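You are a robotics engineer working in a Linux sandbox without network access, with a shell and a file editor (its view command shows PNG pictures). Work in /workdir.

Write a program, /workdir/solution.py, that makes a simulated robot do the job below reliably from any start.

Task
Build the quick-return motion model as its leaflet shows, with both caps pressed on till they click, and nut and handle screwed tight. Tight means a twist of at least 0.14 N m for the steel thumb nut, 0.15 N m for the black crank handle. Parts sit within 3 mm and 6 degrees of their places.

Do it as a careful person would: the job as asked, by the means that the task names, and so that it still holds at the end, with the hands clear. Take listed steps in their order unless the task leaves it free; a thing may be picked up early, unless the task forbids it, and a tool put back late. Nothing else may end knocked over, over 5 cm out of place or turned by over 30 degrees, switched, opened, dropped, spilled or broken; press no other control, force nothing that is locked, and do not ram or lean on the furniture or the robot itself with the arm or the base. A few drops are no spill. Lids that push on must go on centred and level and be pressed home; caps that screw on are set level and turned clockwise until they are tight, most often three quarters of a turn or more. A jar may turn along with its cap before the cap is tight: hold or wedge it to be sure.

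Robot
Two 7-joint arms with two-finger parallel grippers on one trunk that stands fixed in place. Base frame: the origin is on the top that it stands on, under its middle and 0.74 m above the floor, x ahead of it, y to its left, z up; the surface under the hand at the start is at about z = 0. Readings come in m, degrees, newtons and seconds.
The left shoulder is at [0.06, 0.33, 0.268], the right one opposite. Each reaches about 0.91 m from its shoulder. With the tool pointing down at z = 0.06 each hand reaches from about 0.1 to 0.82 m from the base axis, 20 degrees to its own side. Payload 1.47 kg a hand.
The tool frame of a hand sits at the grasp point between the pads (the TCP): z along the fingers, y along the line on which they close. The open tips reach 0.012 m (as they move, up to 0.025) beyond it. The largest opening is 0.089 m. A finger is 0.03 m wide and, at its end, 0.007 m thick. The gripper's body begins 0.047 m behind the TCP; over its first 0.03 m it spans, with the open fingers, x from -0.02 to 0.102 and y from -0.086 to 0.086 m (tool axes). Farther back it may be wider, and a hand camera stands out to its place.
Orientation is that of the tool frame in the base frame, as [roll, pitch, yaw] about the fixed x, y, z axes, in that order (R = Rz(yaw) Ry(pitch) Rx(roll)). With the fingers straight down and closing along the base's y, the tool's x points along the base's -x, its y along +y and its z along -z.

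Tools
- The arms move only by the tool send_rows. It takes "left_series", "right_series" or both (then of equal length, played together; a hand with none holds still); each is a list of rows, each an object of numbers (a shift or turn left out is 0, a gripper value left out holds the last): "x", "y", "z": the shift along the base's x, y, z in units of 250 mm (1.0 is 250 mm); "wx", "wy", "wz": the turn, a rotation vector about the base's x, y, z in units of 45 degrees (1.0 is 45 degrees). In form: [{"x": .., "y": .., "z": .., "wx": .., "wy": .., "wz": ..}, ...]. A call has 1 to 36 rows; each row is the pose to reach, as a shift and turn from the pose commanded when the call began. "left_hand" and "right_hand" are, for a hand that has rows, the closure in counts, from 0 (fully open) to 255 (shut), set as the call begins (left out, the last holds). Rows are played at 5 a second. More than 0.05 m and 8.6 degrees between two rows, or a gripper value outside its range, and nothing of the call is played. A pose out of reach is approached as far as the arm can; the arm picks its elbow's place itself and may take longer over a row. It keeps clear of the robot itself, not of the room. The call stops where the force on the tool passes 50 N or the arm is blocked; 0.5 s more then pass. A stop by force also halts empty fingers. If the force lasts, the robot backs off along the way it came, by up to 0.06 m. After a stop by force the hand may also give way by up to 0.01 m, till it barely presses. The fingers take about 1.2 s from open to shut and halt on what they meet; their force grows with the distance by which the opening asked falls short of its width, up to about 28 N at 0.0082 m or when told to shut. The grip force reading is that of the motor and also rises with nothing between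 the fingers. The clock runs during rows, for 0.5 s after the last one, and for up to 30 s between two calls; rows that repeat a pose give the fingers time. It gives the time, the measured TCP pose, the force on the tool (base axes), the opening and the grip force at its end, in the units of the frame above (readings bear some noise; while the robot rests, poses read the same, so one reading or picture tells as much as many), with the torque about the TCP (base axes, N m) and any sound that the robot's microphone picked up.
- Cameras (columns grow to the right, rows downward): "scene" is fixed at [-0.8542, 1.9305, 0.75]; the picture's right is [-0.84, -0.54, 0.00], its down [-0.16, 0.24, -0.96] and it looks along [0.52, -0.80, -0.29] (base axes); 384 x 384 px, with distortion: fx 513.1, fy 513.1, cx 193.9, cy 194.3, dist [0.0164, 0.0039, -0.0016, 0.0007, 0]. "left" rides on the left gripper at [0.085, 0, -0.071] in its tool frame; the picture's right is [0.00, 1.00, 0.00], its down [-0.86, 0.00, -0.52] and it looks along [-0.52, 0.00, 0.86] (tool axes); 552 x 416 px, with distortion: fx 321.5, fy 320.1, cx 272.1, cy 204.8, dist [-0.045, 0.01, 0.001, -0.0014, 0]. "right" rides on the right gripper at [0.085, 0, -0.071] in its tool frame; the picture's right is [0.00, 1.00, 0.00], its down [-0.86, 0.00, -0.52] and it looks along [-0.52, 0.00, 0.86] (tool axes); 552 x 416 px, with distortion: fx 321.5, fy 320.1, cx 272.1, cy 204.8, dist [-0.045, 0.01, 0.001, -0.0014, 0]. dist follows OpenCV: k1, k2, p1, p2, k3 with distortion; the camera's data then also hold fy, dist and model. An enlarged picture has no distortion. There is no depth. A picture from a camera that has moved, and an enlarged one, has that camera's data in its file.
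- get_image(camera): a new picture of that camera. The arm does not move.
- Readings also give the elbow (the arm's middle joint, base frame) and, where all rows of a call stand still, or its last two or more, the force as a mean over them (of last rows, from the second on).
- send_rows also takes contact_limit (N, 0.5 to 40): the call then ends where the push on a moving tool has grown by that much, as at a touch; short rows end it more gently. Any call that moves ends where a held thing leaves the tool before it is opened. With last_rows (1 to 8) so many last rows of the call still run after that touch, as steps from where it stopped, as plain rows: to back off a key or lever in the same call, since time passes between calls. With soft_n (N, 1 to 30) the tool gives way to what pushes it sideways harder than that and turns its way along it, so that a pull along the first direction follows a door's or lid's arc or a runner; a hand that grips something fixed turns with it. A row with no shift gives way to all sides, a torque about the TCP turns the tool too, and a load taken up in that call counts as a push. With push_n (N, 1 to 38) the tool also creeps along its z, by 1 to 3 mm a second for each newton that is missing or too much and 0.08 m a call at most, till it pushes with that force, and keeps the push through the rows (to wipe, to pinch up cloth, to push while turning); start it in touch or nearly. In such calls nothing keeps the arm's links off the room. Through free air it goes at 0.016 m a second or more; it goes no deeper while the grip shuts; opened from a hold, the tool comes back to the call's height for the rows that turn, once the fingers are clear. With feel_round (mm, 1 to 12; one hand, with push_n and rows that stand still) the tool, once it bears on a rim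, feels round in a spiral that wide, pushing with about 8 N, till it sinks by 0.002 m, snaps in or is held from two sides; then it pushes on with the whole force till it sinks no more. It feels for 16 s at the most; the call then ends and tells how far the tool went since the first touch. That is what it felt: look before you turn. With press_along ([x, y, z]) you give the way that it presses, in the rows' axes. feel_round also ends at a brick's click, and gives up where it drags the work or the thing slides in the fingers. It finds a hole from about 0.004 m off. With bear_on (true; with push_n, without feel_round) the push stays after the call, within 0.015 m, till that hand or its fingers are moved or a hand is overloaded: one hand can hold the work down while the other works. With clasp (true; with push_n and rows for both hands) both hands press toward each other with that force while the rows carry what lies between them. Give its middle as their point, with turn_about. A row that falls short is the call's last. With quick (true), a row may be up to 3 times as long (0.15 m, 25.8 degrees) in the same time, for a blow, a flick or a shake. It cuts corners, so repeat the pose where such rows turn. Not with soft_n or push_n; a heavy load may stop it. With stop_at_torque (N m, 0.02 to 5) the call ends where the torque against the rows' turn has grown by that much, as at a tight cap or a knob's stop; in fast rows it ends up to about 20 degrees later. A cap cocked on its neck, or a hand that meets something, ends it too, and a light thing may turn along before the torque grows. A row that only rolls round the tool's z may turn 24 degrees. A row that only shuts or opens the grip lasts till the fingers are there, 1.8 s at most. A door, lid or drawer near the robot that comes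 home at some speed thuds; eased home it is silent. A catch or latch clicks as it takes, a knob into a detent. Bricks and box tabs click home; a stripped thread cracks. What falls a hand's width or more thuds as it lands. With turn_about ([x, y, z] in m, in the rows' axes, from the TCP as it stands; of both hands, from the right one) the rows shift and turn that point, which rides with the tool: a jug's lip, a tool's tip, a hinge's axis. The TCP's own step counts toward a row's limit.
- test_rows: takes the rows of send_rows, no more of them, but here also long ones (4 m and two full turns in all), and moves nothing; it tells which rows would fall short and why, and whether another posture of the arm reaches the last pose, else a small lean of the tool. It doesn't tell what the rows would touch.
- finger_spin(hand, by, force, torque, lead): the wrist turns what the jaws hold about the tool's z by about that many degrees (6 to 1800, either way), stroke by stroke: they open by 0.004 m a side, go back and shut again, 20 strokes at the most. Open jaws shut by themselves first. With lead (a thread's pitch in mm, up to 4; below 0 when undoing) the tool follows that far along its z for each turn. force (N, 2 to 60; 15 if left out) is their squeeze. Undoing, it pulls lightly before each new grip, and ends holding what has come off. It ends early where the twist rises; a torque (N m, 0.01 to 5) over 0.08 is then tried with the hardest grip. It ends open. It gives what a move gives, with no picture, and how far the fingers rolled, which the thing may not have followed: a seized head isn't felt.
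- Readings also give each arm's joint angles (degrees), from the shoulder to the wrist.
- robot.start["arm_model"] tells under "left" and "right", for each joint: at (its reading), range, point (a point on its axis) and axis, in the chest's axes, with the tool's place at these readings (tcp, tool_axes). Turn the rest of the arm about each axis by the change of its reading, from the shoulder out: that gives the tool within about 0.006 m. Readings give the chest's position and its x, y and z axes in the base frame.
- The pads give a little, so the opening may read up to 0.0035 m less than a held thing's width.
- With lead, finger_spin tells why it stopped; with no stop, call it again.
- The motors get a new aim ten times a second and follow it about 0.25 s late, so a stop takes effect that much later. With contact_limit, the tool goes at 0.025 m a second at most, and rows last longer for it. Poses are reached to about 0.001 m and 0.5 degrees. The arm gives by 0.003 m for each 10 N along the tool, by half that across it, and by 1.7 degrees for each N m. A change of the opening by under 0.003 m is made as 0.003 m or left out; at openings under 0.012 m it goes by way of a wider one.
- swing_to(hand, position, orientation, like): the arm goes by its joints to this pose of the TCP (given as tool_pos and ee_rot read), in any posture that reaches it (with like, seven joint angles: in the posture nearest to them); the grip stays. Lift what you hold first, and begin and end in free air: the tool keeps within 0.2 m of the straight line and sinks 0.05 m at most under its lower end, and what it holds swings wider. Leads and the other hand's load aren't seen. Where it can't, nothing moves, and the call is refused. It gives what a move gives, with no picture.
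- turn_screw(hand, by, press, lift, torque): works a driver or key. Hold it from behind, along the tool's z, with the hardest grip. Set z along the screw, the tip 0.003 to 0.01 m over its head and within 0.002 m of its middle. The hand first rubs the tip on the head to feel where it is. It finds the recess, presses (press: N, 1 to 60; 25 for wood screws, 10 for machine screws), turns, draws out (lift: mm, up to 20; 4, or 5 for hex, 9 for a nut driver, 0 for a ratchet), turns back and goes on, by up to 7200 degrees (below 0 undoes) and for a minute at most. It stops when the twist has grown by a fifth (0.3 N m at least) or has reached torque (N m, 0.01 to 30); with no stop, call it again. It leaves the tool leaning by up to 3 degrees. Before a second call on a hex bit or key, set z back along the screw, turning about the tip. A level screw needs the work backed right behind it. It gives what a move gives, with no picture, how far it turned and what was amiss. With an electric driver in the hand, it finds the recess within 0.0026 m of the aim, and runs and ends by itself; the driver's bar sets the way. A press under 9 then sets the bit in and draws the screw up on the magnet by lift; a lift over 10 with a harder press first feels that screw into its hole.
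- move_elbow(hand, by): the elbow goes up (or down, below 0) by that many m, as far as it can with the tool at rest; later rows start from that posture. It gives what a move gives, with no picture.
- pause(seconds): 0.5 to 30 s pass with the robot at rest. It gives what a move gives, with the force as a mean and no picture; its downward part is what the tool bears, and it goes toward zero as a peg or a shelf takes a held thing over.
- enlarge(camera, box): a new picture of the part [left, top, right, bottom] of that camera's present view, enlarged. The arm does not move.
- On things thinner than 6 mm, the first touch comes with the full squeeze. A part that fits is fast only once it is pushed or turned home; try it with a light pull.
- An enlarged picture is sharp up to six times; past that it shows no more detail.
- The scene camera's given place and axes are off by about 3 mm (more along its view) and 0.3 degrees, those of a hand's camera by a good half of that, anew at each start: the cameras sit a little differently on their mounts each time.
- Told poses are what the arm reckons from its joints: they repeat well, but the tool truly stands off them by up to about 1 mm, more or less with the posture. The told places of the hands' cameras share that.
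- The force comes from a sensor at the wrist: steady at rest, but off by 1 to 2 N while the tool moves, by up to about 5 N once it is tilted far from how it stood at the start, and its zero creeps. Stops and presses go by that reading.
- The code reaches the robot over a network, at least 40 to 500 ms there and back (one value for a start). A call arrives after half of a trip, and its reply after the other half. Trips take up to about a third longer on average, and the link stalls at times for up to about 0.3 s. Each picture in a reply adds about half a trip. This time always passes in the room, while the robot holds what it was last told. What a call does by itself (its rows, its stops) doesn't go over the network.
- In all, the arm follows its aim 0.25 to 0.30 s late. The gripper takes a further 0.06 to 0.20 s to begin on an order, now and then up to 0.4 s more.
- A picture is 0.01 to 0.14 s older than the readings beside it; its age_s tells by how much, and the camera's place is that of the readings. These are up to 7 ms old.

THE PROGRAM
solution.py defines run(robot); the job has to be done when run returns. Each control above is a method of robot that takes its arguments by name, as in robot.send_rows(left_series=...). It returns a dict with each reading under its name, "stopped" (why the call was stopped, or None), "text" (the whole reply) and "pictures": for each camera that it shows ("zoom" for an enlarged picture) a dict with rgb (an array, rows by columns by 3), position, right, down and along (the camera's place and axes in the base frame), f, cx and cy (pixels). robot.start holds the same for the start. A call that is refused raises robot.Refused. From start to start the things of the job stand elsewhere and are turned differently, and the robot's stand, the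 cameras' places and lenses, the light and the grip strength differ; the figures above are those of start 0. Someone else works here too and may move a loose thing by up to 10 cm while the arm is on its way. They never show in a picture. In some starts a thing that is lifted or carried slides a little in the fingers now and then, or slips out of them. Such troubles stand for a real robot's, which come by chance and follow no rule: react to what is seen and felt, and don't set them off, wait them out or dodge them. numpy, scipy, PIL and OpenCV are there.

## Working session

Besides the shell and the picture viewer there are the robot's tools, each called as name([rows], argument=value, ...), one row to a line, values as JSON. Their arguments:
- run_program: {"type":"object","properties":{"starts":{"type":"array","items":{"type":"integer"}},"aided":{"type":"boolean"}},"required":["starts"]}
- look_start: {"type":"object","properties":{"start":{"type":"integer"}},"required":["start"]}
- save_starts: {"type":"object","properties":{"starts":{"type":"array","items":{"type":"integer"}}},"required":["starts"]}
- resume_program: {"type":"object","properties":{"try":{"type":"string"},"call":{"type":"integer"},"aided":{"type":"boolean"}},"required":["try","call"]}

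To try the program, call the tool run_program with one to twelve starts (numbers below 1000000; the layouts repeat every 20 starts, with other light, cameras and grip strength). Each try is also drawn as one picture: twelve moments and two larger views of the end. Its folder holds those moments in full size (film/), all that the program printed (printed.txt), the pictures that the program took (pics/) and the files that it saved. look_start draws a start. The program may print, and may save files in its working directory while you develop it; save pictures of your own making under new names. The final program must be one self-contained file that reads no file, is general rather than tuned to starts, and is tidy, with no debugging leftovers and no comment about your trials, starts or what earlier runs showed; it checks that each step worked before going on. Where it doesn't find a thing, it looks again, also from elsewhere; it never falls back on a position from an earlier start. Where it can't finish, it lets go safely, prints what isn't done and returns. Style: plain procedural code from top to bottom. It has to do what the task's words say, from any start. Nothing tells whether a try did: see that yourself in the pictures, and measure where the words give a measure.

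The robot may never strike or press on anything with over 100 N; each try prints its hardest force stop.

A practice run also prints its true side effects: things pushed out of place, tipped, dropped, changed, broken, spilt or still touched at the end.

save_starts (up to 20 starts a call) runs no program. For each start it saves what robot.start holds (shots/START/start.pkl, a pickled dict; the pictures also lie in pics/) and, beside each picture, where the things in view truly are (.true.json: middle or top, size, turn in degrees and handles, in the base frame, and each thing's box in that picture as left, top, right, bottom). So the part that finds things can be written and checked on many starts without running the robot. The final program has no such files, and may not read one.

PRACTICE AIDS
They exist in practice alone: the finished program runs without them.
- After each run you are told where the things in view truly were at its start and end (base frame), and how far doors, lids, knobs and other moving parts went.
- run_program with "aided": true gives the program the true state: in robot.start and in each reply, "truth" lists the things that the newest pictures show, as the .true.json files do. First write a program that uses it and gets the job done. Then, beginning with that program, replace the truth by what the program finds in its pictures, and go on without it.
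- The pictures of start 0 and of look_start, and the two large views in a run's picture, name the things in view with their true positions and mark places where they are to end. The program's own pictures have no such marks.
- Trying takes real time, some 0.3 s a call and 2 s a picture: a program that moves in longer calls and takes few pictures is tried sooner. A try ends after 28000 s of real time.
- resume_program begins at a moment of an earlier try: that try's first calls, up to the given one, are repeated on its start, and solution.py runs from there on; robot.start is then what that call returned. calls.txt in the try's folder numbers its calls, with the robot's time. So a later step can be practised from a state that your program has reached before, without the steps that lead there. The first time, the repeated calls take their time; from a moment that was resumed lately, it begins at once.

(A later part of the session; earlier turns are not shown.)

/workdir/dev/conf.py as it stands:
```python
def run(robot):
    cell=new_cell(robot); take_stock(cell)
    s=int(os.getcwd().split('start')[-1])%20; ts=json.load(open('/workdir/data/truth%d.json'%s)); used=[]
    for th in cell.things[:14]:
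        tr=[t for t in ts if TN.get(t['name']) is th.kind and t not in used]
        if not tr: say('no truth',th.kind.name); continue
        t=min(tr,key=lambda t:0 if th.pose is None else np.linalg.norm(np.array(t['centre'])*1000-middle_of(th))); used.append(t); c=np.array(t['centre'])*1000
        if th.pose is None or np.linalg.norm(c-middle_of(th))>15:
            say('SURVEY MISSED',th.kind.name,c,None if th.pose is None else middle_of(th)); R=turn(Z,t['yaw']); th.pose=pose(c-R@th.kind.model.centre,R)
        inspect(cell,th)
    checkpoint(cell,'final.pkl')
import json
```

```bash
cd /workdir; cat src/55* src/60*
```

```text
# ---------------------------------------------------------------- knowing where things are

PARTS = (WHEEL, ARM, RAM, DOUBLE_ARROW, CURVED_ARROW, PIN, BLOCK, LINK, RAIL, RAIL, HANDLE, CAP, CAP, NUT)
SURE = 0.33


def new_cell(robot):
    cell = Record(robot=robot, hands=[new_hand(name, robot.start) for name in ("left", "right")], wall=-450.0,
                  leaflet=pose((515, 0, 0)), leaflet_reach=700.0, middle=0.0,
                  board=Record(kind=BOARD, pose=None, placed=False),
                  things=[Record(kind=kind, pose=None, placed=False) for kind in PARTS])
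    cell.things.append(cell.board)
    take_readings(cell, robot.start)
    centres, radii, _ = arm_balls(cell.hands[1], cell.hands[1].joints)
    cell.wall = min(cell.wall, (centres[:, 1] - radii).min() - 12)
    return cell


def middle_of(thing):
    return place(thing.pose, thing.kind.model.centre)


def holder_of(cell, thing):
    return next((hand for hand in cell.hands if hand.load is thing), None)


def viewpoint(target, yaw, slant, distance, aim=8.0):
    """The tool's pose for seeing the target from the side given by yaw, aim degrees above the picture's middle."""
    axes = pointing_down(yaw, 31 - aim - slant)
    return pose(target + distance * turn(Z, yaw) @ turn(Y, slant) @ Z - axes @ LENS, axes)


def overview(cell, hand, x, y, yaw=0.0):
    """A list with a picture of the table round a point, or an empty one if the hand can't get there."""
    if not travel(cell, hand, viewpoint(np.array([x, y, 0]), yaw, 0, 420, 0)):
        return []
    view = photograph(cell, hand, place(pose((x, y, 0), turn(Z, yaw)), [(-230, -200, 0), (210, 200, 0)]), 0, 2.2)
    if not hand.calibrated:
        calibrate(hand, view)
    blank_out_robot(cell, hand, view)
    return [view]


def overviews(cell, spots):
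    views = []
    for x, y, yaw in spots:
        for hand in sorted(cell.hands, key=lambda hand: -y * hand.outward):
            picture = overview(cell, hand, x, y, yaw)
            views += picture
            if picture:
                break
    return views


def on_table(cell, points):
    """Which points lie where a loose part can be: not under the leaflet, the walls or the robot's feet."""
    local = place(inverse(cell.leaflet), points)
    feet = np.min([np.linalg.norm((points - hand.points[0])[:, :2], axis=1) for hand in cell.hands], axis=0)
    return (((local[:, 0] < -7) | (np.abs(local[:, 1]) > cell.leaflet_reach)) & (points[:, 0] > -100) & (feet > 62)
            & (points[:, 0] < 725) & (points[:, 1] > cell.wall) & (points[:, 1] < cell.middle + 750))


def move_board(cell, frame):
    """Takes a new pose for the motion board; what has been put on it goes along."""
    for thing in cell.things:
        if thing.placed:
            thing.pose = frame @ inverse(cell.board.pose) @ thing.pose
    cell.board.pose = frame


def find_board(cell, views):
    found = candidates([], BOARD, views, lambda points: (points[:, 0] > 120) & (points[:, 0] < 560), 3)
    if found and found[0].fit.score > 0.25:
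        move_board(cell, found[0].pose)
    return bool(found) and found[0].fit.score > 0.25


def take_stock(cell):
    """Looks over the table and finds the boards, the leaflet and, roughly, the parts."""
    views = []
    for x, yaw, offsets in ((380, 0, (-330, 330, -110, 110)), (320, 25, (-220, 220, 0))):
        views += overviews(cell, [(x, y, yaw) for y in offsets])
        if find_board(cell, views):
            break
    else:
        return False
    explain(views, cell.board)
    cell.middle = cell.board.pose[1, 3]
    cell.wall = cell.middle - 630
    views += overviews(cell, [(380, y, 0) for y in cell.middle + np.array([-400, 400]) if abs(y) > 430])
    for side in (-1, 1):
        found = candidates([], TRAY, views, lambda points: (points[:, 0] > 200) & (points[:, 0] < 500)
                           & ((points[:, 1] - cell.middle) * side > 170), 4)
        if found and found[0].fit.score > 0.25:
            for thing in [found[0]] + fittings_of(found[0], views):
                cell.things.append(thing)
                explain(views, thing)
    cell.leaflet, cell.leaflet_reach = find_leaflet(views, cell.middle), LEAFLET_WIDTH / 2 + 25

    def region(points):
        return (on_table(cell, points) & (points[:, 0] > 120) & (points[:, 0] < 590)
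                & (np.abs(points[:, 1] - cell.middle) < 600) & (floor_under(standing(cell), points) < BOARD_TOP))

    for kind, parts in itertools.groupby(cell.things[:len(PARTS)], lambda thing: thing.kind):
        for thing, lead in zip(parts, leads(cell, kind, views, region)):
            thing.pose = lead.pose
            explain(views, thing)
    return True


def leads(cell, kind, views, region):
    """The likeliest poses of such a thing, each at another place."""
    found = []
    for lead in candidates(standing(cell), kind, views, region, 8):
        if lead.fit.score > 0.12 and all(np.linalg.norm(middle_of(lead) - middle_of(other)) > 12 for other in found):
            found.append(lead)
    return found


def in_sight(thing, views):
    points = place(thing.pose, thing.kind.cloud[::20])
    return [view for view in views if sample(view.free, project(view, points)[0]).mean() > 0.1]


def account_for_others(cell, sought, views):
    """Fits the other known things to the views, and takes those that are borne out off the search."""
    for thing in standing(cell):
        near = in_sight(thing, views) if thing is not sought else []
        if near and not thing.kind.fixed and not thing.placed:
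            frame = refine(thing.kind.model, thing.pose, near, (3, 1.5, 0.7), prior=belief(thing.pose, (3, 3, 2), (3, 3, 5)))
            if support(thing.kind.model, frame, near).score < SURE:
                continue
            thing.pose = frame
        if near:
            explain(near, thing)


def share_in_view(hand, tool, points):
    """The share of the points that the camera sees past the fingers and the held part."""
    points = place(inverse(tool), points)
    pixels = project(whole_view(hand, np.eye(4)), points)[0]
    rays = (points + np.linspace(0, 0.7, 20)[:, None, None] * (hand.mount[:3, 3] - points)).reshape(-1, 3)
    gaps = box_gaps(hand_boxes(round(hand.width))[:8], rays)
    if hand.load is not None:
        gaps = np.minimum(gaps, box_gaps(hand.load.kind.model.bounds[None], place(inverse(hand.in_hand), rays)))
    return ((gaps.reshape(20, -1).min(0) > 2) & (pixels > 8).all(1) & (pixels < PICTURE - 8).all(1)).mean()


def two_views(cell, options, points, margin, detail):
    """Pictures of the points from two sides, taken from the best of the options: rows of (merit, hand, tool pose)."""
    centre, views = points.mean(0), []
    around = surroundings(standing(cell), centre)
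    while options and len(views) < 2:
        _, hand, stop = options.pop(int(np.argmax([option[0] for option in options])))
        joints = reach(cell, hand, stop, hand.width) if is_free(around, hand, shifted(stop, -6 * Z), 4) else None
        if joints is not None and travel(cell, hand, stop, joints):
            views.append(look(cell, hand, points, margin, detail))
            spreads = [angle_between(camera_of(other, tool)[:3, 3] - centre, views[-1].camera[:3, 3] - centre)
                       for _, other, tool in options]
            options = [(merit + min(spread, 30) / 40 - 0.3 * (other is not hand), other, tool)
                       for spread, (merit, other, tool) in zip(spreads, options) if spread > 12]
    return views


def close_views(cell, points, margin, detail):
    """Pictures of the points from above and from a slant."""
    centre, options = (points.min(0) + points.max(0)) / 2, []
    for hand, yaw, slant, distance in itertools.product(cell.hands, range(-150, 151, 30), (2, 18, 34), (210, 280)):
        away = centre - hand.points[0]
        if np.linalg.norm(away) < 850:
            for aim in (8, 24):
                stop = viewpoint(centre, heading(away) + yaw, slant, distance, aim)
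                options.append((2 * share_in_view(hand, stop, points[::1 + len(points) // 16]) - (hand.load is not None)
                                - abs(yaw) / 400 - slant / 200 - distance / 300 - aim / 100 - np.linalg.norm(away) / 1000,
                                hand, stop))
    return two_views(cell, options, points, margin, detail)


def inspect(cell, thing):
    """Looks closely at the place where the part is thought to be; tells whether it is there."""
    kind, centre = thing.kind, middle_of(thing)
    views = close_views(cell, place(thing.pose, kind.cloud[::10]), 32, 3.5)
    if not views:
        return False
    account_for_others(cell, thing, views)
    found = candidates(standing(cell), kind, views, lambda points: np.linalg.norm((points - centre)[:, :2], axis=1) < 30, 6)
    best = max(found + [fitted(standing(cell), kind, thing.pose, views[0], views, 20)], key=lambda lead: lead.fit.score)
    if best.fit.score > SURE:
        thing.pose = best.pose
    return best.fit.score > SURE


def locate(cell, thing):
    """Measures where a loose part is; looks ever more widely if it isn't where it was last seen."""
    last = thing.pose
    if last is not None and inspect(cell, thing):
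        return True
    x, y = (380, cell.middle) if last is None else place(last, thing.kind.model.centre)[:2]
    for spots in ([(np.clip(x + 30, 270, 480), y, 0)],
                  [(380, cell.middle + y, 0) for y in (-400, -140, 140, 400)],
                  [(x, cell.middle + y, yaw) for x, yaw in ((290, 30), (500, -30)) for y in (-420, -210, 0, 250, 520)]):
        views, thing.pose = overviews(cell, spots), None
        account_for_others(cell, thing, views)
        for lead in leads(cell, thing.kind, views, functools.partial(on_table, cell))[:3]:
            thing.pose = lead.pose
            if inspect(cell, thing):
                return True
    thing.pose = None
    return False


# ---------------------------------------------------------------- choosing grasps

HOVER, RELEASE = 45.0, 6.0
OPENINGS = ((18, 3.0, 0.0), (11, 1.5, 0.5), (7, 0.3, 1.3))


def tilt_of(frame):
    """How far a thing leans from upright."""
    return angle_between(frame[:3, 2], Z)


def lean_of(tool):
    """How far the tool leans from pointing down."""
    return 180 - tilt_of(tool)


def grasps_of(kind):
    """Ways to hold such a thing: the tool's poses in its frame, the widths between the pads and the costs."""
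    if kind.grasps is None:
        offsets = np.array(list(itertools.product((0, -5, 5, -9, 9), [0], (0.5, 1.5, 2.5, 3.5, 4.5, 6, 8, 11, 14))))
        frames, widths, costs = [], [], []
        for face, side, pitch in itertools.product(kind.grips, (0, 180), range(0, 360, 15)):
            axes = pointing_down(side, pitch)
            spots = (face.spots @ axes)[None] + offsets[:, None] * (1, 1, -1)
            cover = (ramp(np.abs(spots[..., 0]), 15.7, 13.7) * ramp(spots[..., 2], -0.7, -2.7)).mean(1)
            for offset, share in zip(offsets[cover > 0.25], cover[cover > 0.25]):
                frames.append(face.frame @ pose(axes @ (-offset[0], 0, offset[2] - finger_tip(face.width)), axes))
                widths.append(face.width)
                costs.append(face.cost + 2 * (1 - share) + abs(offset[0]) / 15 + abs(offset[2] - 7) / 30)
        kind.grasps = np.array(frames), np.array(widths), np.array(costs)
    return kind.grasps


def reach_checker(cell):
    """A test of whether a hand can take a pose, which remembers its answers for poses that are nearly the same."""
    known = {}

    def can_reach(hand, tool, width, spare=0.0):
        key = (hand.name, spare, *np.round(tool[:3, 3] / 25), *np.round(tool[:3, :2].ravel() * 8))
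        if key not in known:
            known[key] = all(reach(cell, hand, tool @ pose((0, 0, -back)), width, spare=spare) is not None
                             for back in (0, HOVER))
        return known[key]

    return can_reach


def wrist_cost(hand, tool):
    """How awkward the tool's direction is for the arm."""
    outward = unit((tool[:3, 3] - hand.points[0]) * (1, 1, 0))
    far = np.linalg.norm(place(tool, (0, 0, -247)) - hand.points[0])
    return angle_between(tool[:3, 0] * (1, 1, 0), outward) / 250 + lean_of(tool) / 40 + max(far - 480, 0) / 300


def seating(hand, kind, in_hand, width, seat, around, can_reach):
    """The best way to bring a part that is held like this to its seat, or None.

    It tells how the part is turned (alike) and how far above the seat the fingers have to let go (short).
    """
    tools = [seat.pose @ alike @ inverse(in_hand) for alike in kind.alike]
    best = None
    for cost, number in sorted((wrist_cost(hand, tool), i) for i, tool in enumerate(tools) if lean_of(tool) < seat.lean):
        if best is not None and best.cost < cost + 0.2:
            break
        short = bisect.bisect(range(seat.short + 1), False,
                              key=lambda rise: hand_gap(around, shifted(tools[number], rise * Z), width + RELEASE, 0.3) > 0.7)
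        if short <= seat.short and (best is None or cost + 0.2 * short < best.cost) and \
                can_reach(hand, tools[number], width + RELEASE, seat.spare):
            best = Record(cost=cost + 0.2 * short, alike=kind.alike[number], short=short)
    return best


def free_spot(cell, thing):
    """The point on the table or a parts board, near the motion board, that has the most room for the thing."""
    others = [other for other in standing(cell) if other is not thing]
    points = np.array(list(itertools.product(range(230, 461, 10), cell.middle + np.arange(-430, 431, 10), [0])), float)
    points[:, 2] = floor_under(others, points)
    clutter = np.vstack([surroundings(others).points, place(cell.leaflet, np.linspace(-240, 240, 50)[:, None] * Y)])
    room = cKDTree(clutter[:, :2]).query(points[:, :2])[0] - (thing.kind.model.radius - 15)
    merit = np.minimum(room, 60) - np.abs(points[:, 1] - cell.middle) / 25 - np.abs(points[:, 0] - 370) / 15
    return points[np.argmax(merit - 1000 * (points[:, 2] > TRAY_TOP))]


def laying(hand, kind, in_hand, width, tilt, spot, around, can_reach):
    """The best way to put a part that is held like this down on the spot so that it comes to rest at the tilt."""
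    outward, ways = unit((spot - hand.points[0]) * (1, 1, 0)), []
    for lean in range(-45, 66, 5):
        axes = pointing_down(0, lean) @ in_hand[:3, :3]
        off = abs(angle_between(axes[:, 2], Z) - tilt)
        if off < 26:
            tool = pose(-pointing_down(0, lean) @ place(in_hand, kind.model.centre), pointing_down(0, lean))
            part = place(tool @ in_hand, kind.cloud)[:, 2].min()
            fingers = place(tool, box_corners(hand_boxes(round(width))))[..., 2].min() + 1.6 * abs(np.sin(np.radians(2 * lean)))
            fall = max(0.0, part - fingers + 1)
            for yaw in heading(outward) + np.arange(-150, 151, 30) if fall < 6 else ():
                turned = pose(spot + Z * (fall - part), turn(Z, yaw)) @ tool
                awkward = angle_between((turned @ in_hand)[:3, 2], -outward) / 120 if tilt else 0
                ways.append(Record(cost=off / 20 + fall / 3 + awkward + wrist_cost(hand, turned), tool=turned))
    return next((way for way in sorted(ways, key=lambda way: way.cost)[:25]
                 if hand_gap(around, shifted(way.tool, 4 * Z), width + 12, 2) > 1.5 and can_reach(hand, way.tool, width + 12)),
                None)


def opening_for(thing, frame, width, around, tier):
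    """Whether the hand can come in and close on the thing with the opening and the margin of the tier."""
    extra, margin, _ = OPENINGS[tier]
    own, tool = place(inverse(frame), thing.kind.cloud), thing.pose @ frame
    return (hand_gap(around, tool, width) > 1.2
            and all(hand_gap(around, tool @ pose((0, 0, -back)), width + extra, margin) > 1.2 for back in (0, 15, 35))
            and box_gaps(hand_boxes(round(width + 2)), own).min() > 0.2)


def choose_grasp(cell, thing, usable, purpose, can_reach):
    """The cheapest grasp among the usable ones; purpose(hand, in_hand, width) gives what comes of it, or None."""
    frames, widths, costs = grasps_of(thing.kind)
    tools = thing.pose @ frames
    numbers = np.flatnonzero(usable & (tools[:, 2, 2] < -0.35) & (np.abs(tools[:, 2, 1]) < 0.72))
    around = surroundings([other for other in standing(cell) if other is not thing], middle_of(thing))
    options = sorted((costs[i] + wrist_cost(hand, tools[i]), i, side) for i in numbers
                     for side, hand in enumerate(cell.hands)
                     if hand.load is None and np.linalg.norm(tools[i, :3, 3] - hand.points[0]) < 820)
    best, least, sequels = None, 0.0, {}
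    for cost, i, side in options:
        if best is not None and cost + least > best.cost - 0.1:
            break
        hand, in_hand = cell.hands[side], inverse(frames[i])
        key = (side, *np.round(in_hand[:3, 0 if thing.kind.spins else 2:].ravel(), 2))
        if sequels.get(key, True) is None or not opening_for(thing, frames[i], widths[i], around, len(OPENINGS) - 1):
            continue
        extra, _, penalty = next(OPENINGS[tier] for tier in range(len(OPENINGS))
                                 if opening_for(thing, frames[i], widths[i], around, tier))
        if (best is None or cost + penalty + least < best.cost) and can_reach(hand, tools[i], widths[i] + extra):
            sequel = sequels[key] = sequels.get(key) or purpose(hand, in_hand, widths[i])
            if sequel is not None and (best is None or cost + penalty + sequel.cost < best.cost):
                least = 0.5 * sequel.cost
                best = Record(cost=cost + penalty + sequel.cost, hand=hand, frame=frames[i], width=widths[i],
                              opening=widths[i] + extra)
    return best


def next_rest(kind, frame):
    """The tilt at which to put a part down that can't go to its seat as it lies."""
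    tilt = min(tilt_of(frame), 180 - tilt_of(frame)) if kind.flips else tilt_of(frame)
    return 90 if tilt > 125 or (kind is PIN and tilt > 45) else 0


def plan_pick(cell, thing, seat):
    """A grasp that lets the part go to its seat, or else one that lets it be put down in a better way."""
    kind, can_reach = thing.kind, reach_checker(cell)
    others = [other for other in standing(cell) if other is not thing]
    frames = grasps_of(kind)[0]
    upright = np.abs(frames[:, 2, 2]) if kind.flips else -frames[:, 2, 2]
    around = surroundings(others, seat.pose[:3, 3])
    plan = choose_grasp(cell, thing, upright > np.cos(np.radians(seat.lean)),
                        lambda hand, in_hand, width: seating(hand, kind, in_hand, width, seat, around, can_reach), can_reach)
    if plan is None:
        spot, tilt = free_spot(cell, thing), next_rest(kind, thing.pose)
        around = surroundings(others, spot)
        pitch = np.degrees(np.arccos(np.clip(upright, -1, 1)))
        plan = choose_grasp(cell, thing, np.abs(pitch - tilt) < 91,
                            lambda hand, in_hand, width: laying(hand, kind, in_hand, width, tilt, spot, around, can_reach),
                            can_reach)
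    return plan
```

```bash
cd /workdir; cat src/65* src/70*; cat dev/t_log.py dev/build.sh
```

```text
# ---------------------------------------------------------------- picking up and putting down

def adjust(cell, hand, goal):
    """A small, exact move by the joints."""
    joints = posture(hand, goal, near=hand.joints, slack=1)
    return joints is not None and follow(cell, hand, [(goal, joints)])


def advance(cell, hand, goal, slow, force):
    """Goes straight to the goal, the last slow mm gently, till the force is met; tells how much is left."""
    way = goal[:3, 3] - hand.tool[:3, 3]
    reply = {"stopped": None}
    if np.linalg.norm(way) > slow + 3:
        reply = move(cell, hand, shifted(goal, -slow * unit(way)), 4, contact_limit=force)
    if not reply["stopped"]:
        move(cell, hand, goal, 1, contact_limit=force)
    return (goal[:3, 3] - hand.tool[:3, 3]) @ unit(way)


def let_go(cell, hand, width):
    set_fingers(cell, hand, width)
    if hand.load is not None:
        hand.load.pose, hand.load = hand.tool @ hand.in_hand, None


def withdraw(cell, hand, distance=HOVER):
    move(cell, hand, hand.tool @ pose((0, 0, -distance)), 12)


def still_holds(cell, hand):
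    """Whether the part is still between the fingers; if not, it counts as lying under them."""
    if hand.load is not None and abs(hand.width - hand.squeezed) > 4:
        thing = hand.load
        let_go(cell, hand, OPEN)
        thing.pose = shifted(thing.pose, -Z * height_over_floor(standing(cell), thing.kind, thing.pose))
    return hand.load is not None


def measure_load(cell, hand):
    """Measures from a picture how the part sits between the fingers; tells whether it is held."""
    if not still_holds(cell, hand):
        return False
    model, width = hand.load.kind.model, round(hand.width)
    points = place(hand.in_hand, hand.load.kind.cloud[::10])
    view = photograph(cell, hand, place(hand.tool, points[np.abs(points[:, 0]) < 80]), 7, 4.5)
    view.camera, view.covers = hand.mount, [(finger_model(width), FINGER_FRAME)]
    for box in hand_boxes(width)[2:8]:
        blank_out(view, box_corners(box), 1)

    def fit_from(guess, reaches, shifts, turns):
        frame = refine(model, guess, [view], reaches, prior=belief(guess, shifts, turns))
        return support(model, frame, [view]).edges, frame

    merit, best = fit_from(hand.in_hand, (1.5, 0.7, 0.4, 0.25), (2, 0.4, 0.6), (0.7, 1.5, 0.7))
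    pads = Z * (finger_tip(width) - 5)
    for shift, pitch in itertools.product((-3, 0, 3), (-12, 0, 12) if merit < 0.45 else (0,)):
        guess = shifted(turned_about(hand.in_hand, pads, turn(Y, pitch)), shift * X)
        other, frame = fit_from(guess, (3, 1.5, 0.7, 0.4, 0.25), (4, 0.5, 3), (1.5, 10, 1.5))
        if other > merit + 0.04:
            merit, best = other - 0.03, frame
    hand.in_hand = best
    return True


def pick(cell, thing, plan):
    """Takes the part up as planned; tells whether the hand holds it."""
    hand, model, back = plan.hand, thing.kind.model, pose((0, 0, -HOVER))
    if not travel(cell, hand, thing.pose @ plan.frame @ back):
        return False
    points = place(thing.pose, thing.kind.cloud[::10])
    view = look(cell, hand, points[np.linalg.norm(points - hand.tool[:3, 3], axis=1) < 110], 10, 4)
    frame = refine(model, thing.pose, [view], (2.5, 1.2, 0.6, 0.3), prior=belief(thing.pose, (2, 2, 0.4), (1, 1, 2)))
    if support(model, frame, [view]).edges < 0.25:
        return False
    thing.pose, goal = frame, frame @ plan.frame
    set_fingers(cell, hand, plan.opening)
    left = advance(cell, hand, goal, 6, 5) if adjust(cell, hand, goal @ back) else HOVER
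    if left < 3:
        if abs(hand.force[2]) > 2.5:
            withdraw(cell, hand, 1)
        missed = place(inverse(hand.tool), goal[:3, 3]) * (1, 0, 1)
        set_fingers(cell, hand, 0)
        if -5 < hand.width - plan.width < 2:
            hand.load, hand.in_hand = thing, pose(missed) @ inverse(plan.frame)
            hand.grip_width, hand.squeezed = plan.width, hand.width
            move(cell, hand, shifted(hand.tool, 25 * Z), 3)
            move(cell, hand, shifted(hand.tool, 55 * Z), 12)
            return measure_load(cell, hand)
        set_fingers(cell, hand, plan.opening)
    withdraw(cell, hand)
    set_fingers(cell, hand, OPEN)
    return False


def put_down(cell, hand):
    """Puts the held part down on a free spot, turned toward upright as far as the hand can; tells whether it could."""
    thing, width, can_reach = hand.load, hand.grip_width, reach_checker(cell)
    spot = free_spot(cell, thing)
    around = surroundings(standing(cell), spot)
    for tilt in (0, 90, 180)[thing.kind is PIN:]:
        for alike in thing.kind.alike[::len(thing.kind.alike) // 2] if thing.kind.flips else [np.eye(4)]:
            way = laying(hand, thing.kind, hand.in_hand @ alike, width, tilt, spot, around, can_reach)
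            if way is not None and travel(cell, hand, shifted(way.tool, HOVER * Z)):
                advance(cell, hand, way.tool, 8, 4)
                let_go(cell, hand, width + 12)
                move(cell, hand, shifted(hand.tool, 8 * Z), 3)
                withdraw(cell, hand)
                set_fingers(cell, hand, OPEN)
                return True
    return False


# ---------------------------------------------------------------- the seats on the motion board

def placed(cell, kind):
    return [thing for thing in cell.things if thing.placed and thing.kind is kind]


def seat_of(cell, kind, number):
    """Where the part belongs, as things now stand.

    marks: the points that decide the place; bases: the parts that carry them; depth: how far the part goes down
    from the first touch; lean: how far the tool may lean; short: how far the part may slide down by itself.
    """
    def seat(at, level, angle, marks, depth, bases=(), lean=32, short=2, spare=20):
        return Record(pose=cell.board.pose @ pose((*at, level), turn(Z, angle)), depth=depth, lean=lean, short=short,
                      marks=place(cell.board.pose, [(*spot, z) for spot, z in marks]), spare=spare, entry=np.zeros(3),
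                      bases=[thing for base in bases for thing in placed(cell, base)])

    def spot_on(base, point):
        return place(inverse(cell.board.pose) @ placed(cell, base)[0].pose, point)[:2]

    if kind is WHEEL:
        return seat(AXLE, WHEEL_LEVEL, 90, [(AXLE, 33), (TIMING_HOLE, BOARD_TOP)], 16)
    if kind is PIN:
        hole = spot_on(WHEEL, (-33, 0, 8))
        result = seat(TIMING_HOLE, 8, 0, [(hole, 27), (AXLE, 37)], 19, [WHEEL], lean=47, short=13)
        result.entry = cell.board.pose[:3, :2] @ (hole - TIMING_HOLE)
        return result
    if kind is RAIL:
        x = RAIL_TRACKS[number]
        return seat((x, RAIL_MIDDLE), BOARD_TOP, 90, [((x, RAIL_MIDDLE + y), 26) for y in (-48, 48)], 12)
    if kind is DOUBLE_ARROW:
        return seat(ARROW_PLACE, BOARD_TOP, 90, [(np.add(ARROW_PLACE, (0, y)), 23) for y in (-22, 22)], 9, short=4)
    if kind is CURVED_ARROW:
        return seat(AXLE, BOARD_TOP, 0, [(polar(64, angle, AXLE), 23) for angle in (-125, -80)], 9, short=4)
    if kind is NUT:
        return seat(PIVOT, 46, 0, [(PIVOT, 53)], 10, lean=8, short=0)
    crank = spot_on(WHEEL, (CRANK, 0, 38))
    if kind is ARM:
        return seat(PIVOT, ARM_LEVEL, heading(crank - PIVOT), [(PIVOT, 53), (crank, 53)], 20, [WHEEL])
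    if kind is HANDLE:
        return seat(crank, 47, 0, [(crank, 54)], 10, [WHEEL], lean=8, short=0)
    tip = spot_on(ARM, (ARM_LENGTH, 0, 23))
    if kind is BLOCK:
        return seat(crank, ARM_LEVEL, heading(tip - PIVOT), [(crank, 53)], 20, [WHEEL, ARM], lean=17, short=6)
    if kind is RAM:
        y = tip[1] - np.sqrt(LINK_LENGTH ** 2 - (RAM_TRACK - tip[0]) ** 2)
        return seat((RAM_TRACK, y), BOARD_TOP, 90, [(tip, 57)] + [((x, y), 30) for x in RAIL_TRACKS], 14, [ARM])
    ram = spot_on(RAM, (0, 0, 44))
    if kind is LINK:
        return seat((tip + ram) / 2, LINK_LEVEL, heading(tip - ram), [(tip, 57), (ram, 57)], 14, [ARM, RAM])
    at = (ram, tip)[number]
    return seat(at, 52, 0, [(at, 57)], 8, [(RAM, ARM)[number], LINK], lean=8, short=0)


def refit_assembly(cell, bases, views):
    """Fits the motion board and the given parts on it to the views; tells whether they are as expected."""
    built = [thing for thing in standing(cell) if thing.placed or thing is cell.board]

    def fit_all(shift):
        poses, merits = {thing: shifted(thing.pose, shift) for thing in built}, []
        for thing in [cell.board] + bases:
            others = [(other.kind.model, poses[other]) for other in built if other is not thing and other.placed]
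            spreads = ((2, 2, 1), (0.15, 0.15, 0.5)) if thing is cell.board else ((1, 1, 0.7), (0.4, 0.4, 1.5))
            frame = refine(thing.kind.model, poses[thing], views, (2, 1, 0.5, 0.3), others, belief(poses[thing], *spreads))
            merits.append(support(thing.kind.model, frame, views, others).edges)
            change = frame @ inverse(poses[thing])
            poses.update({other: change @ poses[other] for other in (built if thing is cell.board else [thing])})
        return np.mean(merits[1:] or merits), poses

    merit, poses = fit_all(np.zeros(3))
    if merit < 0.45:
        merit, poses = max([(merit, poses)] + [fit_all(shift) for shift in (3 * X, -3 * X, 3 * Y, -3 * Y)],
                           key=lambda fit: fit[0])
    if merit > 0.25:
        for thing, frame in poses.items():
            thing.pose = frame
    return merit > 0.25


def views_of_seat(cell, hand, tool, marks):
    """Two pictures of the marks from poses near the given one of the tool."""
    ahead, options = unit(tool[:3, 0] * (1, 1, 0)), []
    points = (marks[:, None] + 6 * np.array([X, -X, Y, -Y, Z / 2, -Z])).reshape(-1, 3)
    for x, y, z in itertools.product(range(-75, 76, 25), (0, -25, 25, -45, 45, -70, 70), (20, 45, 75)):
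        stop = shifted(tool, x * ahead + y * np.cross(Z, ahead) + z * Z)
        options.append((1.5 * share_in_view(hand, stop, points) - np.linalg.norm((x, y, z)) / 300, hand, stop))
    return two_views(cell, options, marks, 24, 4.5)


def find_board_again(cell):
    x, y = cell.board.pose[:2, 3]
    for spots in ([(x + 50, y - 90, 0), (x + 50, y + 90, 0)], [(380, cell.middle + y, 20) for y in (-250, 0, 250)]):
        if find_board(cell, overviews(cell, spots)):
            return True
    return False


# ---------------------------------------------------------------- fitting the parts

def seating_now(cell, hand, seat):
    return seating(hand, hand.load.kind, hand.in_hand, hand.grip_width, seat,
                   surroundings(standing(cell), seat.pose[:3, 3]), reach_checker(cell))


def line_up(cell, hand, number):
    """Brings the held part to just above its seat; gives the seat and the tool's pose at it, or None."""
    kind = hand.load.kind
    seat = seat_of(cell, kind, number)
    way = seating_now(cell, hand, seat)
    views = views_of_seat(cell, hand, shifted(seat.pose @ way.alike @ inverse(hand.in_hand), seat.depth * Z), seat.marks)
    if len(views) < 2 or not still_holds(cell, hand):
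        return None
    if not refit_assembly(cell, seat.bases, views):
        find_board_again(cell)
        return None
    seat = seat_of(cell, kind, number)
    above = seat.entry + (seat.depth + 5) * Z
    if not travel(cell, hand, shifted(seat.pose @ way.alike @ inverse(hand.in_hand), above + 10 * Z)) \
            or not measure_load(cell, hand):
        return None
    way = seating_now(cell, hand, seat)
    if way is None:
        return None
    tool = seat.pose @ way.alike @ inverse(hand.in_hand)
    if turn_size(tool[:3, :3] @ hand.tool[:3, :3].T) > 3 and not travel(cell, hand, shifted(tool, above + 10 * Z)):
        return None
    seat.short = way.short
    return (seat, tool) if adjust(cell, hand, shifted(tool, above)) else None


def slide_on(cell, hand, seat, tool):
    """Lowers the held part onto its seat; tells whether it went on."""
    if np.linalg.norm(seat.entry) > 0.4:
        if advance(cell, hand, shifted(tool, seat.entry + 13 * Z), 20, 6) > 2:
            return False
        adjust(cell, hand, shifted(tool, 13 * Z))
    return advance(cell, hand, shifted(tool, (seat.short or -1) * Z), 30, 6) < 2.5


def press_on(cell, hand, seat, tool):
    """Presses the held cap on till it clicks."""
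    advance(cell, hand, tool, 30, 4)
    for force in (20, 30, 38):
        reply = move(cell, hand, hand.tool, rest=8, push_n=force)
        if "click" in reply["text"]:
            return True
    return False


def screw_on(cell, hand, seat, tool):
    """Turns the held nut or handle down till it is tight."""
    advance(cell, hand, tool, 30, 4)
    for _ in range(6):
        reply = take_readings(cell, cell.robot.finger_spin(hand=hand.name, by=1800, force=25, torque=0.25, lead=1))
        if reply["stopped"]:
            return True
    return False


def check_seated(cell, hand, thing, seat):
    """Looks whether the part sits on its seat, and notes where it is."""
    model, spot = thing.kind.model, place(seat.pose, thing.kind.model.centre)
    others = [(other.kind.model, other.pose) for other in standing(cell) if other.placed]
    points = place(seat.pose, thing.kind.cloud[::10])
    view = look(cell, hand, points, 8, 3.5)
    frame = refine(model, seat.pose, [view], (2, 1, 0.5, 0.3), others, belief(seat.pose, (1.5, 1.5, 0.3), (0.4, 0.4, 2)))
    thing.placed = support(model, frame, [view], others).edges > 0.3 and same_pose(thing.kind, frame, seat.pose, 2, 4)
    if thing.placed:
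        thing.pose = frame
    return thing.placed


def install(cell, hand, number):
    """Fits the held part; tells whether it sits as it should."""
    thing, aim = hand.load, line_up(cell, hand, number)
    if aim is None:
        return False
    seat, tool = aim
    action = press_on if thing.kind is CAP else screw_on if thing.kind in (NUT, HANDLE) else slide_on
    if not action(cell, hand, seat, tool):
        move(cell, hand, shifted(hand.tool, (seat.depth + 20) * Z), 4)
        measure_load(cell, hand)
        return False
    let_go(cell, hand, hand.grip_width + RELEASE)
    move(cell, hand, shifted(hand.tool, 20 * Z), 5)
    move(cell, hand, shifted(hand.tool, 50 * Z), 15, width=OPEN, rest=2)
    return check_seated(cell, hand, thing, seat)


def fit_part(cell, kind, number):
    """Fetches a part of the kind and fits it, trying again after a mishap; tells whether it is fitted."""
    thing = min((thing for thing in cell.things if thing.kind is kind and not thing.placed),
                key=lambda thing: thing.pose is None)
    for _ in range(8):
        hand = holder_of(cell, thing)
        if hand is None:
            if not locate(cell, thing):
                return False
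            plan = plan_pick(cell, thing, seat_of(cell, kind, number))
            if plan is None:
                return False
            pick(cell, thing, plan)
        elif seating_now(cell, hand, seat_of(cell, kind, number)) is None:
            put_down(cell, hand)
        elif install(cell, hand, number):
            return True
    return False


STEPS = ((WHEEL, 0), (PIN, 0), (ARM, 0), (BLOCK, 0), (RAIL, 0), (RAIL, 1), (RAM, 0), (LINK, 0), (CAP, 0), (CAP, 1),
         (HANDLE, 0), (NUT, 0), (DOUBLE_ARROW, 0), (CURVED_ARROW, 0))


def run(robot):
    cell = new_cell(robot)
    if not take_stock(cell):
        print("Not done: the motion board was not found.")
        return
    for kind, number in STEPS:
        if not fit_part(cell, kind, number):
            print("Not done: the", kind.name)
            return

# ---- dev only
import pickle,time,sys,os,traceback
np.set_printoptions(precision=1,suppress=True,linewidth=200)
DEV=Record(n=0,calls=0,truth={},cell=None,t=0.0,pics=0,stop=None,depth=0,only=None)
TN={'motion board':BOARD,'parts board':TRAY,'blue crank wheel':WHEEL,'orange timing pin':PIN,'yellow slotted arm':ARM,'brass slide block':BLOCK,'guide rail':RAIL,'green ram':RAM,'black link':LINK,'curved red arrow':CURVED_ARROW,'double red arrow':DOUBLE_ARROW,'white push cap':CAP,'steel thumb nut':NUT,'black crank handle':HANDLE}
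KINDS={k.name:k for k in list(TN.values())+[REST,HOLDER]}
LOG=open('log.txt','w',buffering=1)
def say(*a): print('%4d %4.0f'%(DEV.calls,DEV.t),*a,file=LOG)
class Spy:
    def __init__(s,r): s.r=r; s.start=r.start; s.Refused=r.Refused
    def __getattr__(s,n):
        f=getattr(s.r,n)
        def g(**k):
            try: r=f(**k)
            except s.Refused as e: DEV.calls+=1; say('   REFUSED',n,str(e)[:200]); raise
            DEV.calls+=1; DEV.t=r.get('time',DEV.t); DEV.last=r
            if 'truth' in r:
                ts=r['truth']; DEV.truth=ts['things'] if isinstance(ts,dict) else ts
            extra={x:r[x] for x in r if x.split('_')[0] not in ('left','right','chest') and 'joints allow' not in x and x not in ('time','text','pictures','truth','stopped','chest position','chest axes','head pan, tilt')}
            if (r.get('stopped') or extra or n=='finger_spin' or 'push_n' in k) and n!='enlarge':
                h=k.get('hand') or ('left' if 'left_series' in k else 'right')
                say('   .',n,{x:v for x,v in k.items() if 'series' not in x and x not in ('like','position','orientation')},'|',r.get('stopped'),extra,'z %.1f'%(r[h+'_tool_pos'][2]*1000),'F',r[h+'_contact_force'],'M',r[h+'_moment'],'w %.1f'%(r[h+'_gripper_width']*1000))
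                if n=='finger_spin' or 'push_n' in k: say('     ',[l for l in r['text'].split('\n') if not l.startswith(('left_','right_','chest','time'))])
            return r
        return g
def true_err(kind,frame):
    p=place(frame,kind.model.centre); tr=[t for t in DEV.truth if TN.get(t['name']) is kind]
    if not tr: return 'tilt %.0f'%tilt_of(frame)
    t=min(tr,key=lambda t:np.linalg.norm(np.array(t['centre'])*1000-p))
    return 'err %s tilt %.0f/%s'%(p-np.array(t['centre'])*1000,tilt_of(frame),t.get('tilt'))
def snap(name,views,items,others=()):
    ims=[]
    for v in views:
        k=min(1.5,620/v.rgb.shape[1]); im=cv2.resize(np.clip(v.rgb[:,:,::-1].astype(np.float32)*(0.75+0.25*v.free[...,None]),0,255).astype(np.uint8),None,fx=k,fy=k,interpolation=cv2.INTER_AREA)
        for m,T in items:
            i,o=edges_in_view(m,T,v,others,3000); px=(project(v,place(T,m.edge[i]))[0]+.5)*k-.5
            for p,q in zip(px,o): cv2.circle(im,(int(p[0]*16),int(p[1]*16)),11,(0,0,255) if q else (0,255,0),-1,cv2.LINE_AA,4)
        ims.append(im)
    if ims:
        H=max(i.shape[0] for i in ims); cv2.imwrite('s%04d_%s.jpg'%(DEV.calls,name.replace(' ','_')),np.hstack([cv2.copyMakeBorder(i,0,H-i.shape[0],0,4,0) for i in ims]))
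def keep(name,views,**k):
    pickle.dump(dict(views=[dict(jpg=cv2.imencode('.png',np.clip(v.rgb.astype(np.float32)*0.7,0,255).astype(np.uint8))[1],camera=v.camera,focal=v.focal,centre=v.centre,free=cv2.imencode('.png',v.free)[1],distance=v.distance) for v in views],truth=DEV.truth,**k),open('k%04d_%s.pkl'%(DEV.calls,name.replace(' ','_')),'wb'))
def state_of(cell): return [(t.kind.name,None if t.pose is None else t.pose.copy(),t.placed) for t in cell.things]
def wrap(name):
    def deco(w):
        f=globals()[name]; globals()[name]=lambda *a,**k:w(f,*a,**k)
    return deco
@wrap('photograph')
def _(f,*a):
    v=f(*a); DEV.views=getattr(DEV,'views',[])[-1:]+[v]; return v
@wrap('support')
def _(f,*a):
    DEV.fit=f(*a); return DEV.fit
@wrap('take_stock')
def _(f,cell):
    t=time.process_time(); r=f(cell); say('stock',r,'cpu %.0f'%(time.process_time()-t),'board',cell.board.pose[:3,3],'%.1f'%heading(cell.board.pose[:3,0]),'leaf',cell.leaflet[:2,3],[h.mount[:3,3]-LENS for h in cell.hands])
    return r
@wrap('find_leaflet')
def _(f,views,*a):
    keep('survey',views); return f(views,*a)
@wrap('inspect')
def _(f,cell,thing):
    t=time.process_time(); st=state_of(cell); r=f(cell,thing); fit=support(thing.kind.model,thing.pose,DEV.views)
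    say(' inspect',thing.kind.name,r,middle_of(thing),'s%.2f'%fit.score,true_err(thing.kind,thing.pose),'cpu %.1f'%(time.process_time()-t))
    snap('insp_'+thing.kind.name,DEV.views,[(thing.kind.model,thing.pose)]); keep('insp_'+thing.kind.name,DEV.views,state=st,index=cell.things.index(thing),pose=thing.pose); return r
@wrap('plan_pick')
def _(f,cell,thing,seat):
    t=time.process_time(); p=f(cell,thing,seat)
    say(' plan',None if p is None else '%s cost %.2f open +%d pitch %.0f lean %.0f yaw %.0f at %s'%(p.hand.name,p.cost,p.opening-p.width,lean_of(p.frame),lean_of(thing.pose@p.frame),heading((thing.pose@p.frame)[:3,0]),place(p.frame,(0,0,finger_tip(p.width)))),'cpu %.1f'%(time.process_time()-t)); return p
@wrap('pick')
def _(f,cell,thing,plan):
    r=f(cell,thing,plan); say(' pick',r,'w %.1f/%.1f'%(plan.hand.width,plan.width)); return r
@wrap('measure_load')
def _(f,cell,hand):
    old=getattr(hand,'in_hand',None); t=time.process_time(); r=f(cell,hand)
    if r:
        k=hand.load.kind; v=DEV.views[-1]
        say('  load e%.2f'%support(k.model,hand.in_hand,[v]).edges,'d',(place(hand.in_hand,k.model.centre)-place(old,k.model.centre)).round(2).tolist(),Rotation.from_matrix(hand.in_hand[:3,:3]@old[:3,:3].T).as_rotvec(degrees=True),true_err(k,hand.tool@hand.in_hand),'cpu %.1f'%(time.process_time()-t))
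        snap('load_'+k.name,[v],[(k.model,hand.in_hand)]); keep('load_'+k.name,[v],kind=k.name,old=old,pose=hand.in_hand,width=hand.width,tool=hand.tool)
    else: say('  LOST')
    return r
@wrap('refit_assembly')
def _(f,cell,bases,views):
    old={t:t.pose for t in [cell.board]+bases}; t0=time.process_time(); st=state_of(cell); r=f(cell,bases,views); pl=[(t.kind.model,t.pose) for t in cell.things if t.placed]
    say('  seat',r,*['%s e%.2f d%s'%(t.kind.name[-5:],support(t.kind.model,t.pose,views,[o for o in pl if o[1] is not t.pose]).edges,middle_of(t)-place(old[t],t.kind.model.centre)) for t in old],'cpu %.1f'%(time.process_time()-t0))
    snap('seat',views,[(t.kind.model,t.pose) for t in old],pl); keep('seat',views,state=st,bases=[cell.things.index(b) for b in bases]); return r
@wrap('advance')
def _(f,cell,hand,*a):
    r=f(cell,hand,*a); say('  advance left %.1f'%r,'F',hand.force,'off',(hand.tool[:2,3]-a[0][:2,3]).round(2).tolist()); return r
@wrap('travel')
def _(f,cell,hand,goal,*a):
    r=f(cell,hand,goal,*a)
    if not r: say('  TRAVEL FAILED',hand.name,hand.tool[:3,3],'->',goal[:3,3],'lean %.0f yaw %.0f'%(lean_of(goal),heading(goal[:3,0])))
    return r
@wrap('check_seated')
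def _(f,cell,hand,thing,seat):
    r=f(cell,hand,thing,seat); say(' seated',r,'e%.2f'%DEV.fit.edges,'d',middle_of(thing)-place(seat.pose,thing.kind.model.centre),'truth vs seat',true_err(thing.kind,seat.pose))
    snap('seated_'+thing.kind.name,DEV.views[-1:],[(thing.kind.model,thing.pose)]); keep('seated_'+thing.kind.name,DEV.views[-1:],state=state_of(cell),index=cell.things.index(thing),seat=seat.pose); return r
@wrap('put_down')
def _(f,cell,hand):
    r=f(cell,hand); say(' put_down',r,hand.tool[:3,3],'lean %.0f'%lean_of(hand.tool)); return r
def checkpoint(cell,name):
    pickle.dump(dict(things=state_of(cell),cell={k:v for k,v in vars(cell).items() if k not in ('robot','hands','things','board')},hands=[{k:v for k,v in vars(h).items() if k!='load'} for h in cell.hands],calls=DEV.calls),open(name,'wb'))
def restore(cell,name):
    d=pickle.load(open(name,'rb')); vars(cell).update(d['cell']); DEV.calls=d['calls']
    cell.things=[Record(kind=KINDS[n],pose=p,placed=q) for n,p,q in d['things']]; cell.board=[t for t in cell.things if t.kind is BOARD][0]
    for h,v in zip(cell.hands,d['hands']): vars(h).update(v)
@wrap('fit_part')
def _(f,cell,kind,number):
    if len(placed(cell,kind))>number: return True
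    if DEV.only is not None and kind not in DEV.only: return DEV.stop is None
    checkpoint(cell,'c%04d.pkl'%DEV.calls); say('STEP',kind.name,number); r=f(cell,kind,number)
    if not r: say('FAILED',kind.name)
    return r and kind is not DEV.stop
if os.path.exists('/workdir/dev/conf.py'): exec(open('/workdir/dev/conf.py').read())
@wrap('run')
def _(f,robot):
    robot=Spy(robot); t=time.time()
    if getattr(DEV,'resume',None):
        st=robot.start; robot.start=dict(pickle.load(open('/workdir/shots/0/start.pkl','rb')),**{k:v for k,v in st.items() if k!='pictures'})
        globals()['take_stock']=lambda cell:(restore(cell,DEV.resume),take_readings(cell,st),True)[-1]
    try: f(robot)
    except Exception: say(traceback.format_exc()); print('CRASH')
    say('END real %.0f cpu %.0f rss %d'%(time.time()-t,time.process_time(),__import__('resource').getrusage(0).ru_maxrss/1000))
#!/bin/bash
cd /workdir; cat src/*.py "$@" > solution.py; python3 -m py_compile solution.py && wc -l solution.py
```

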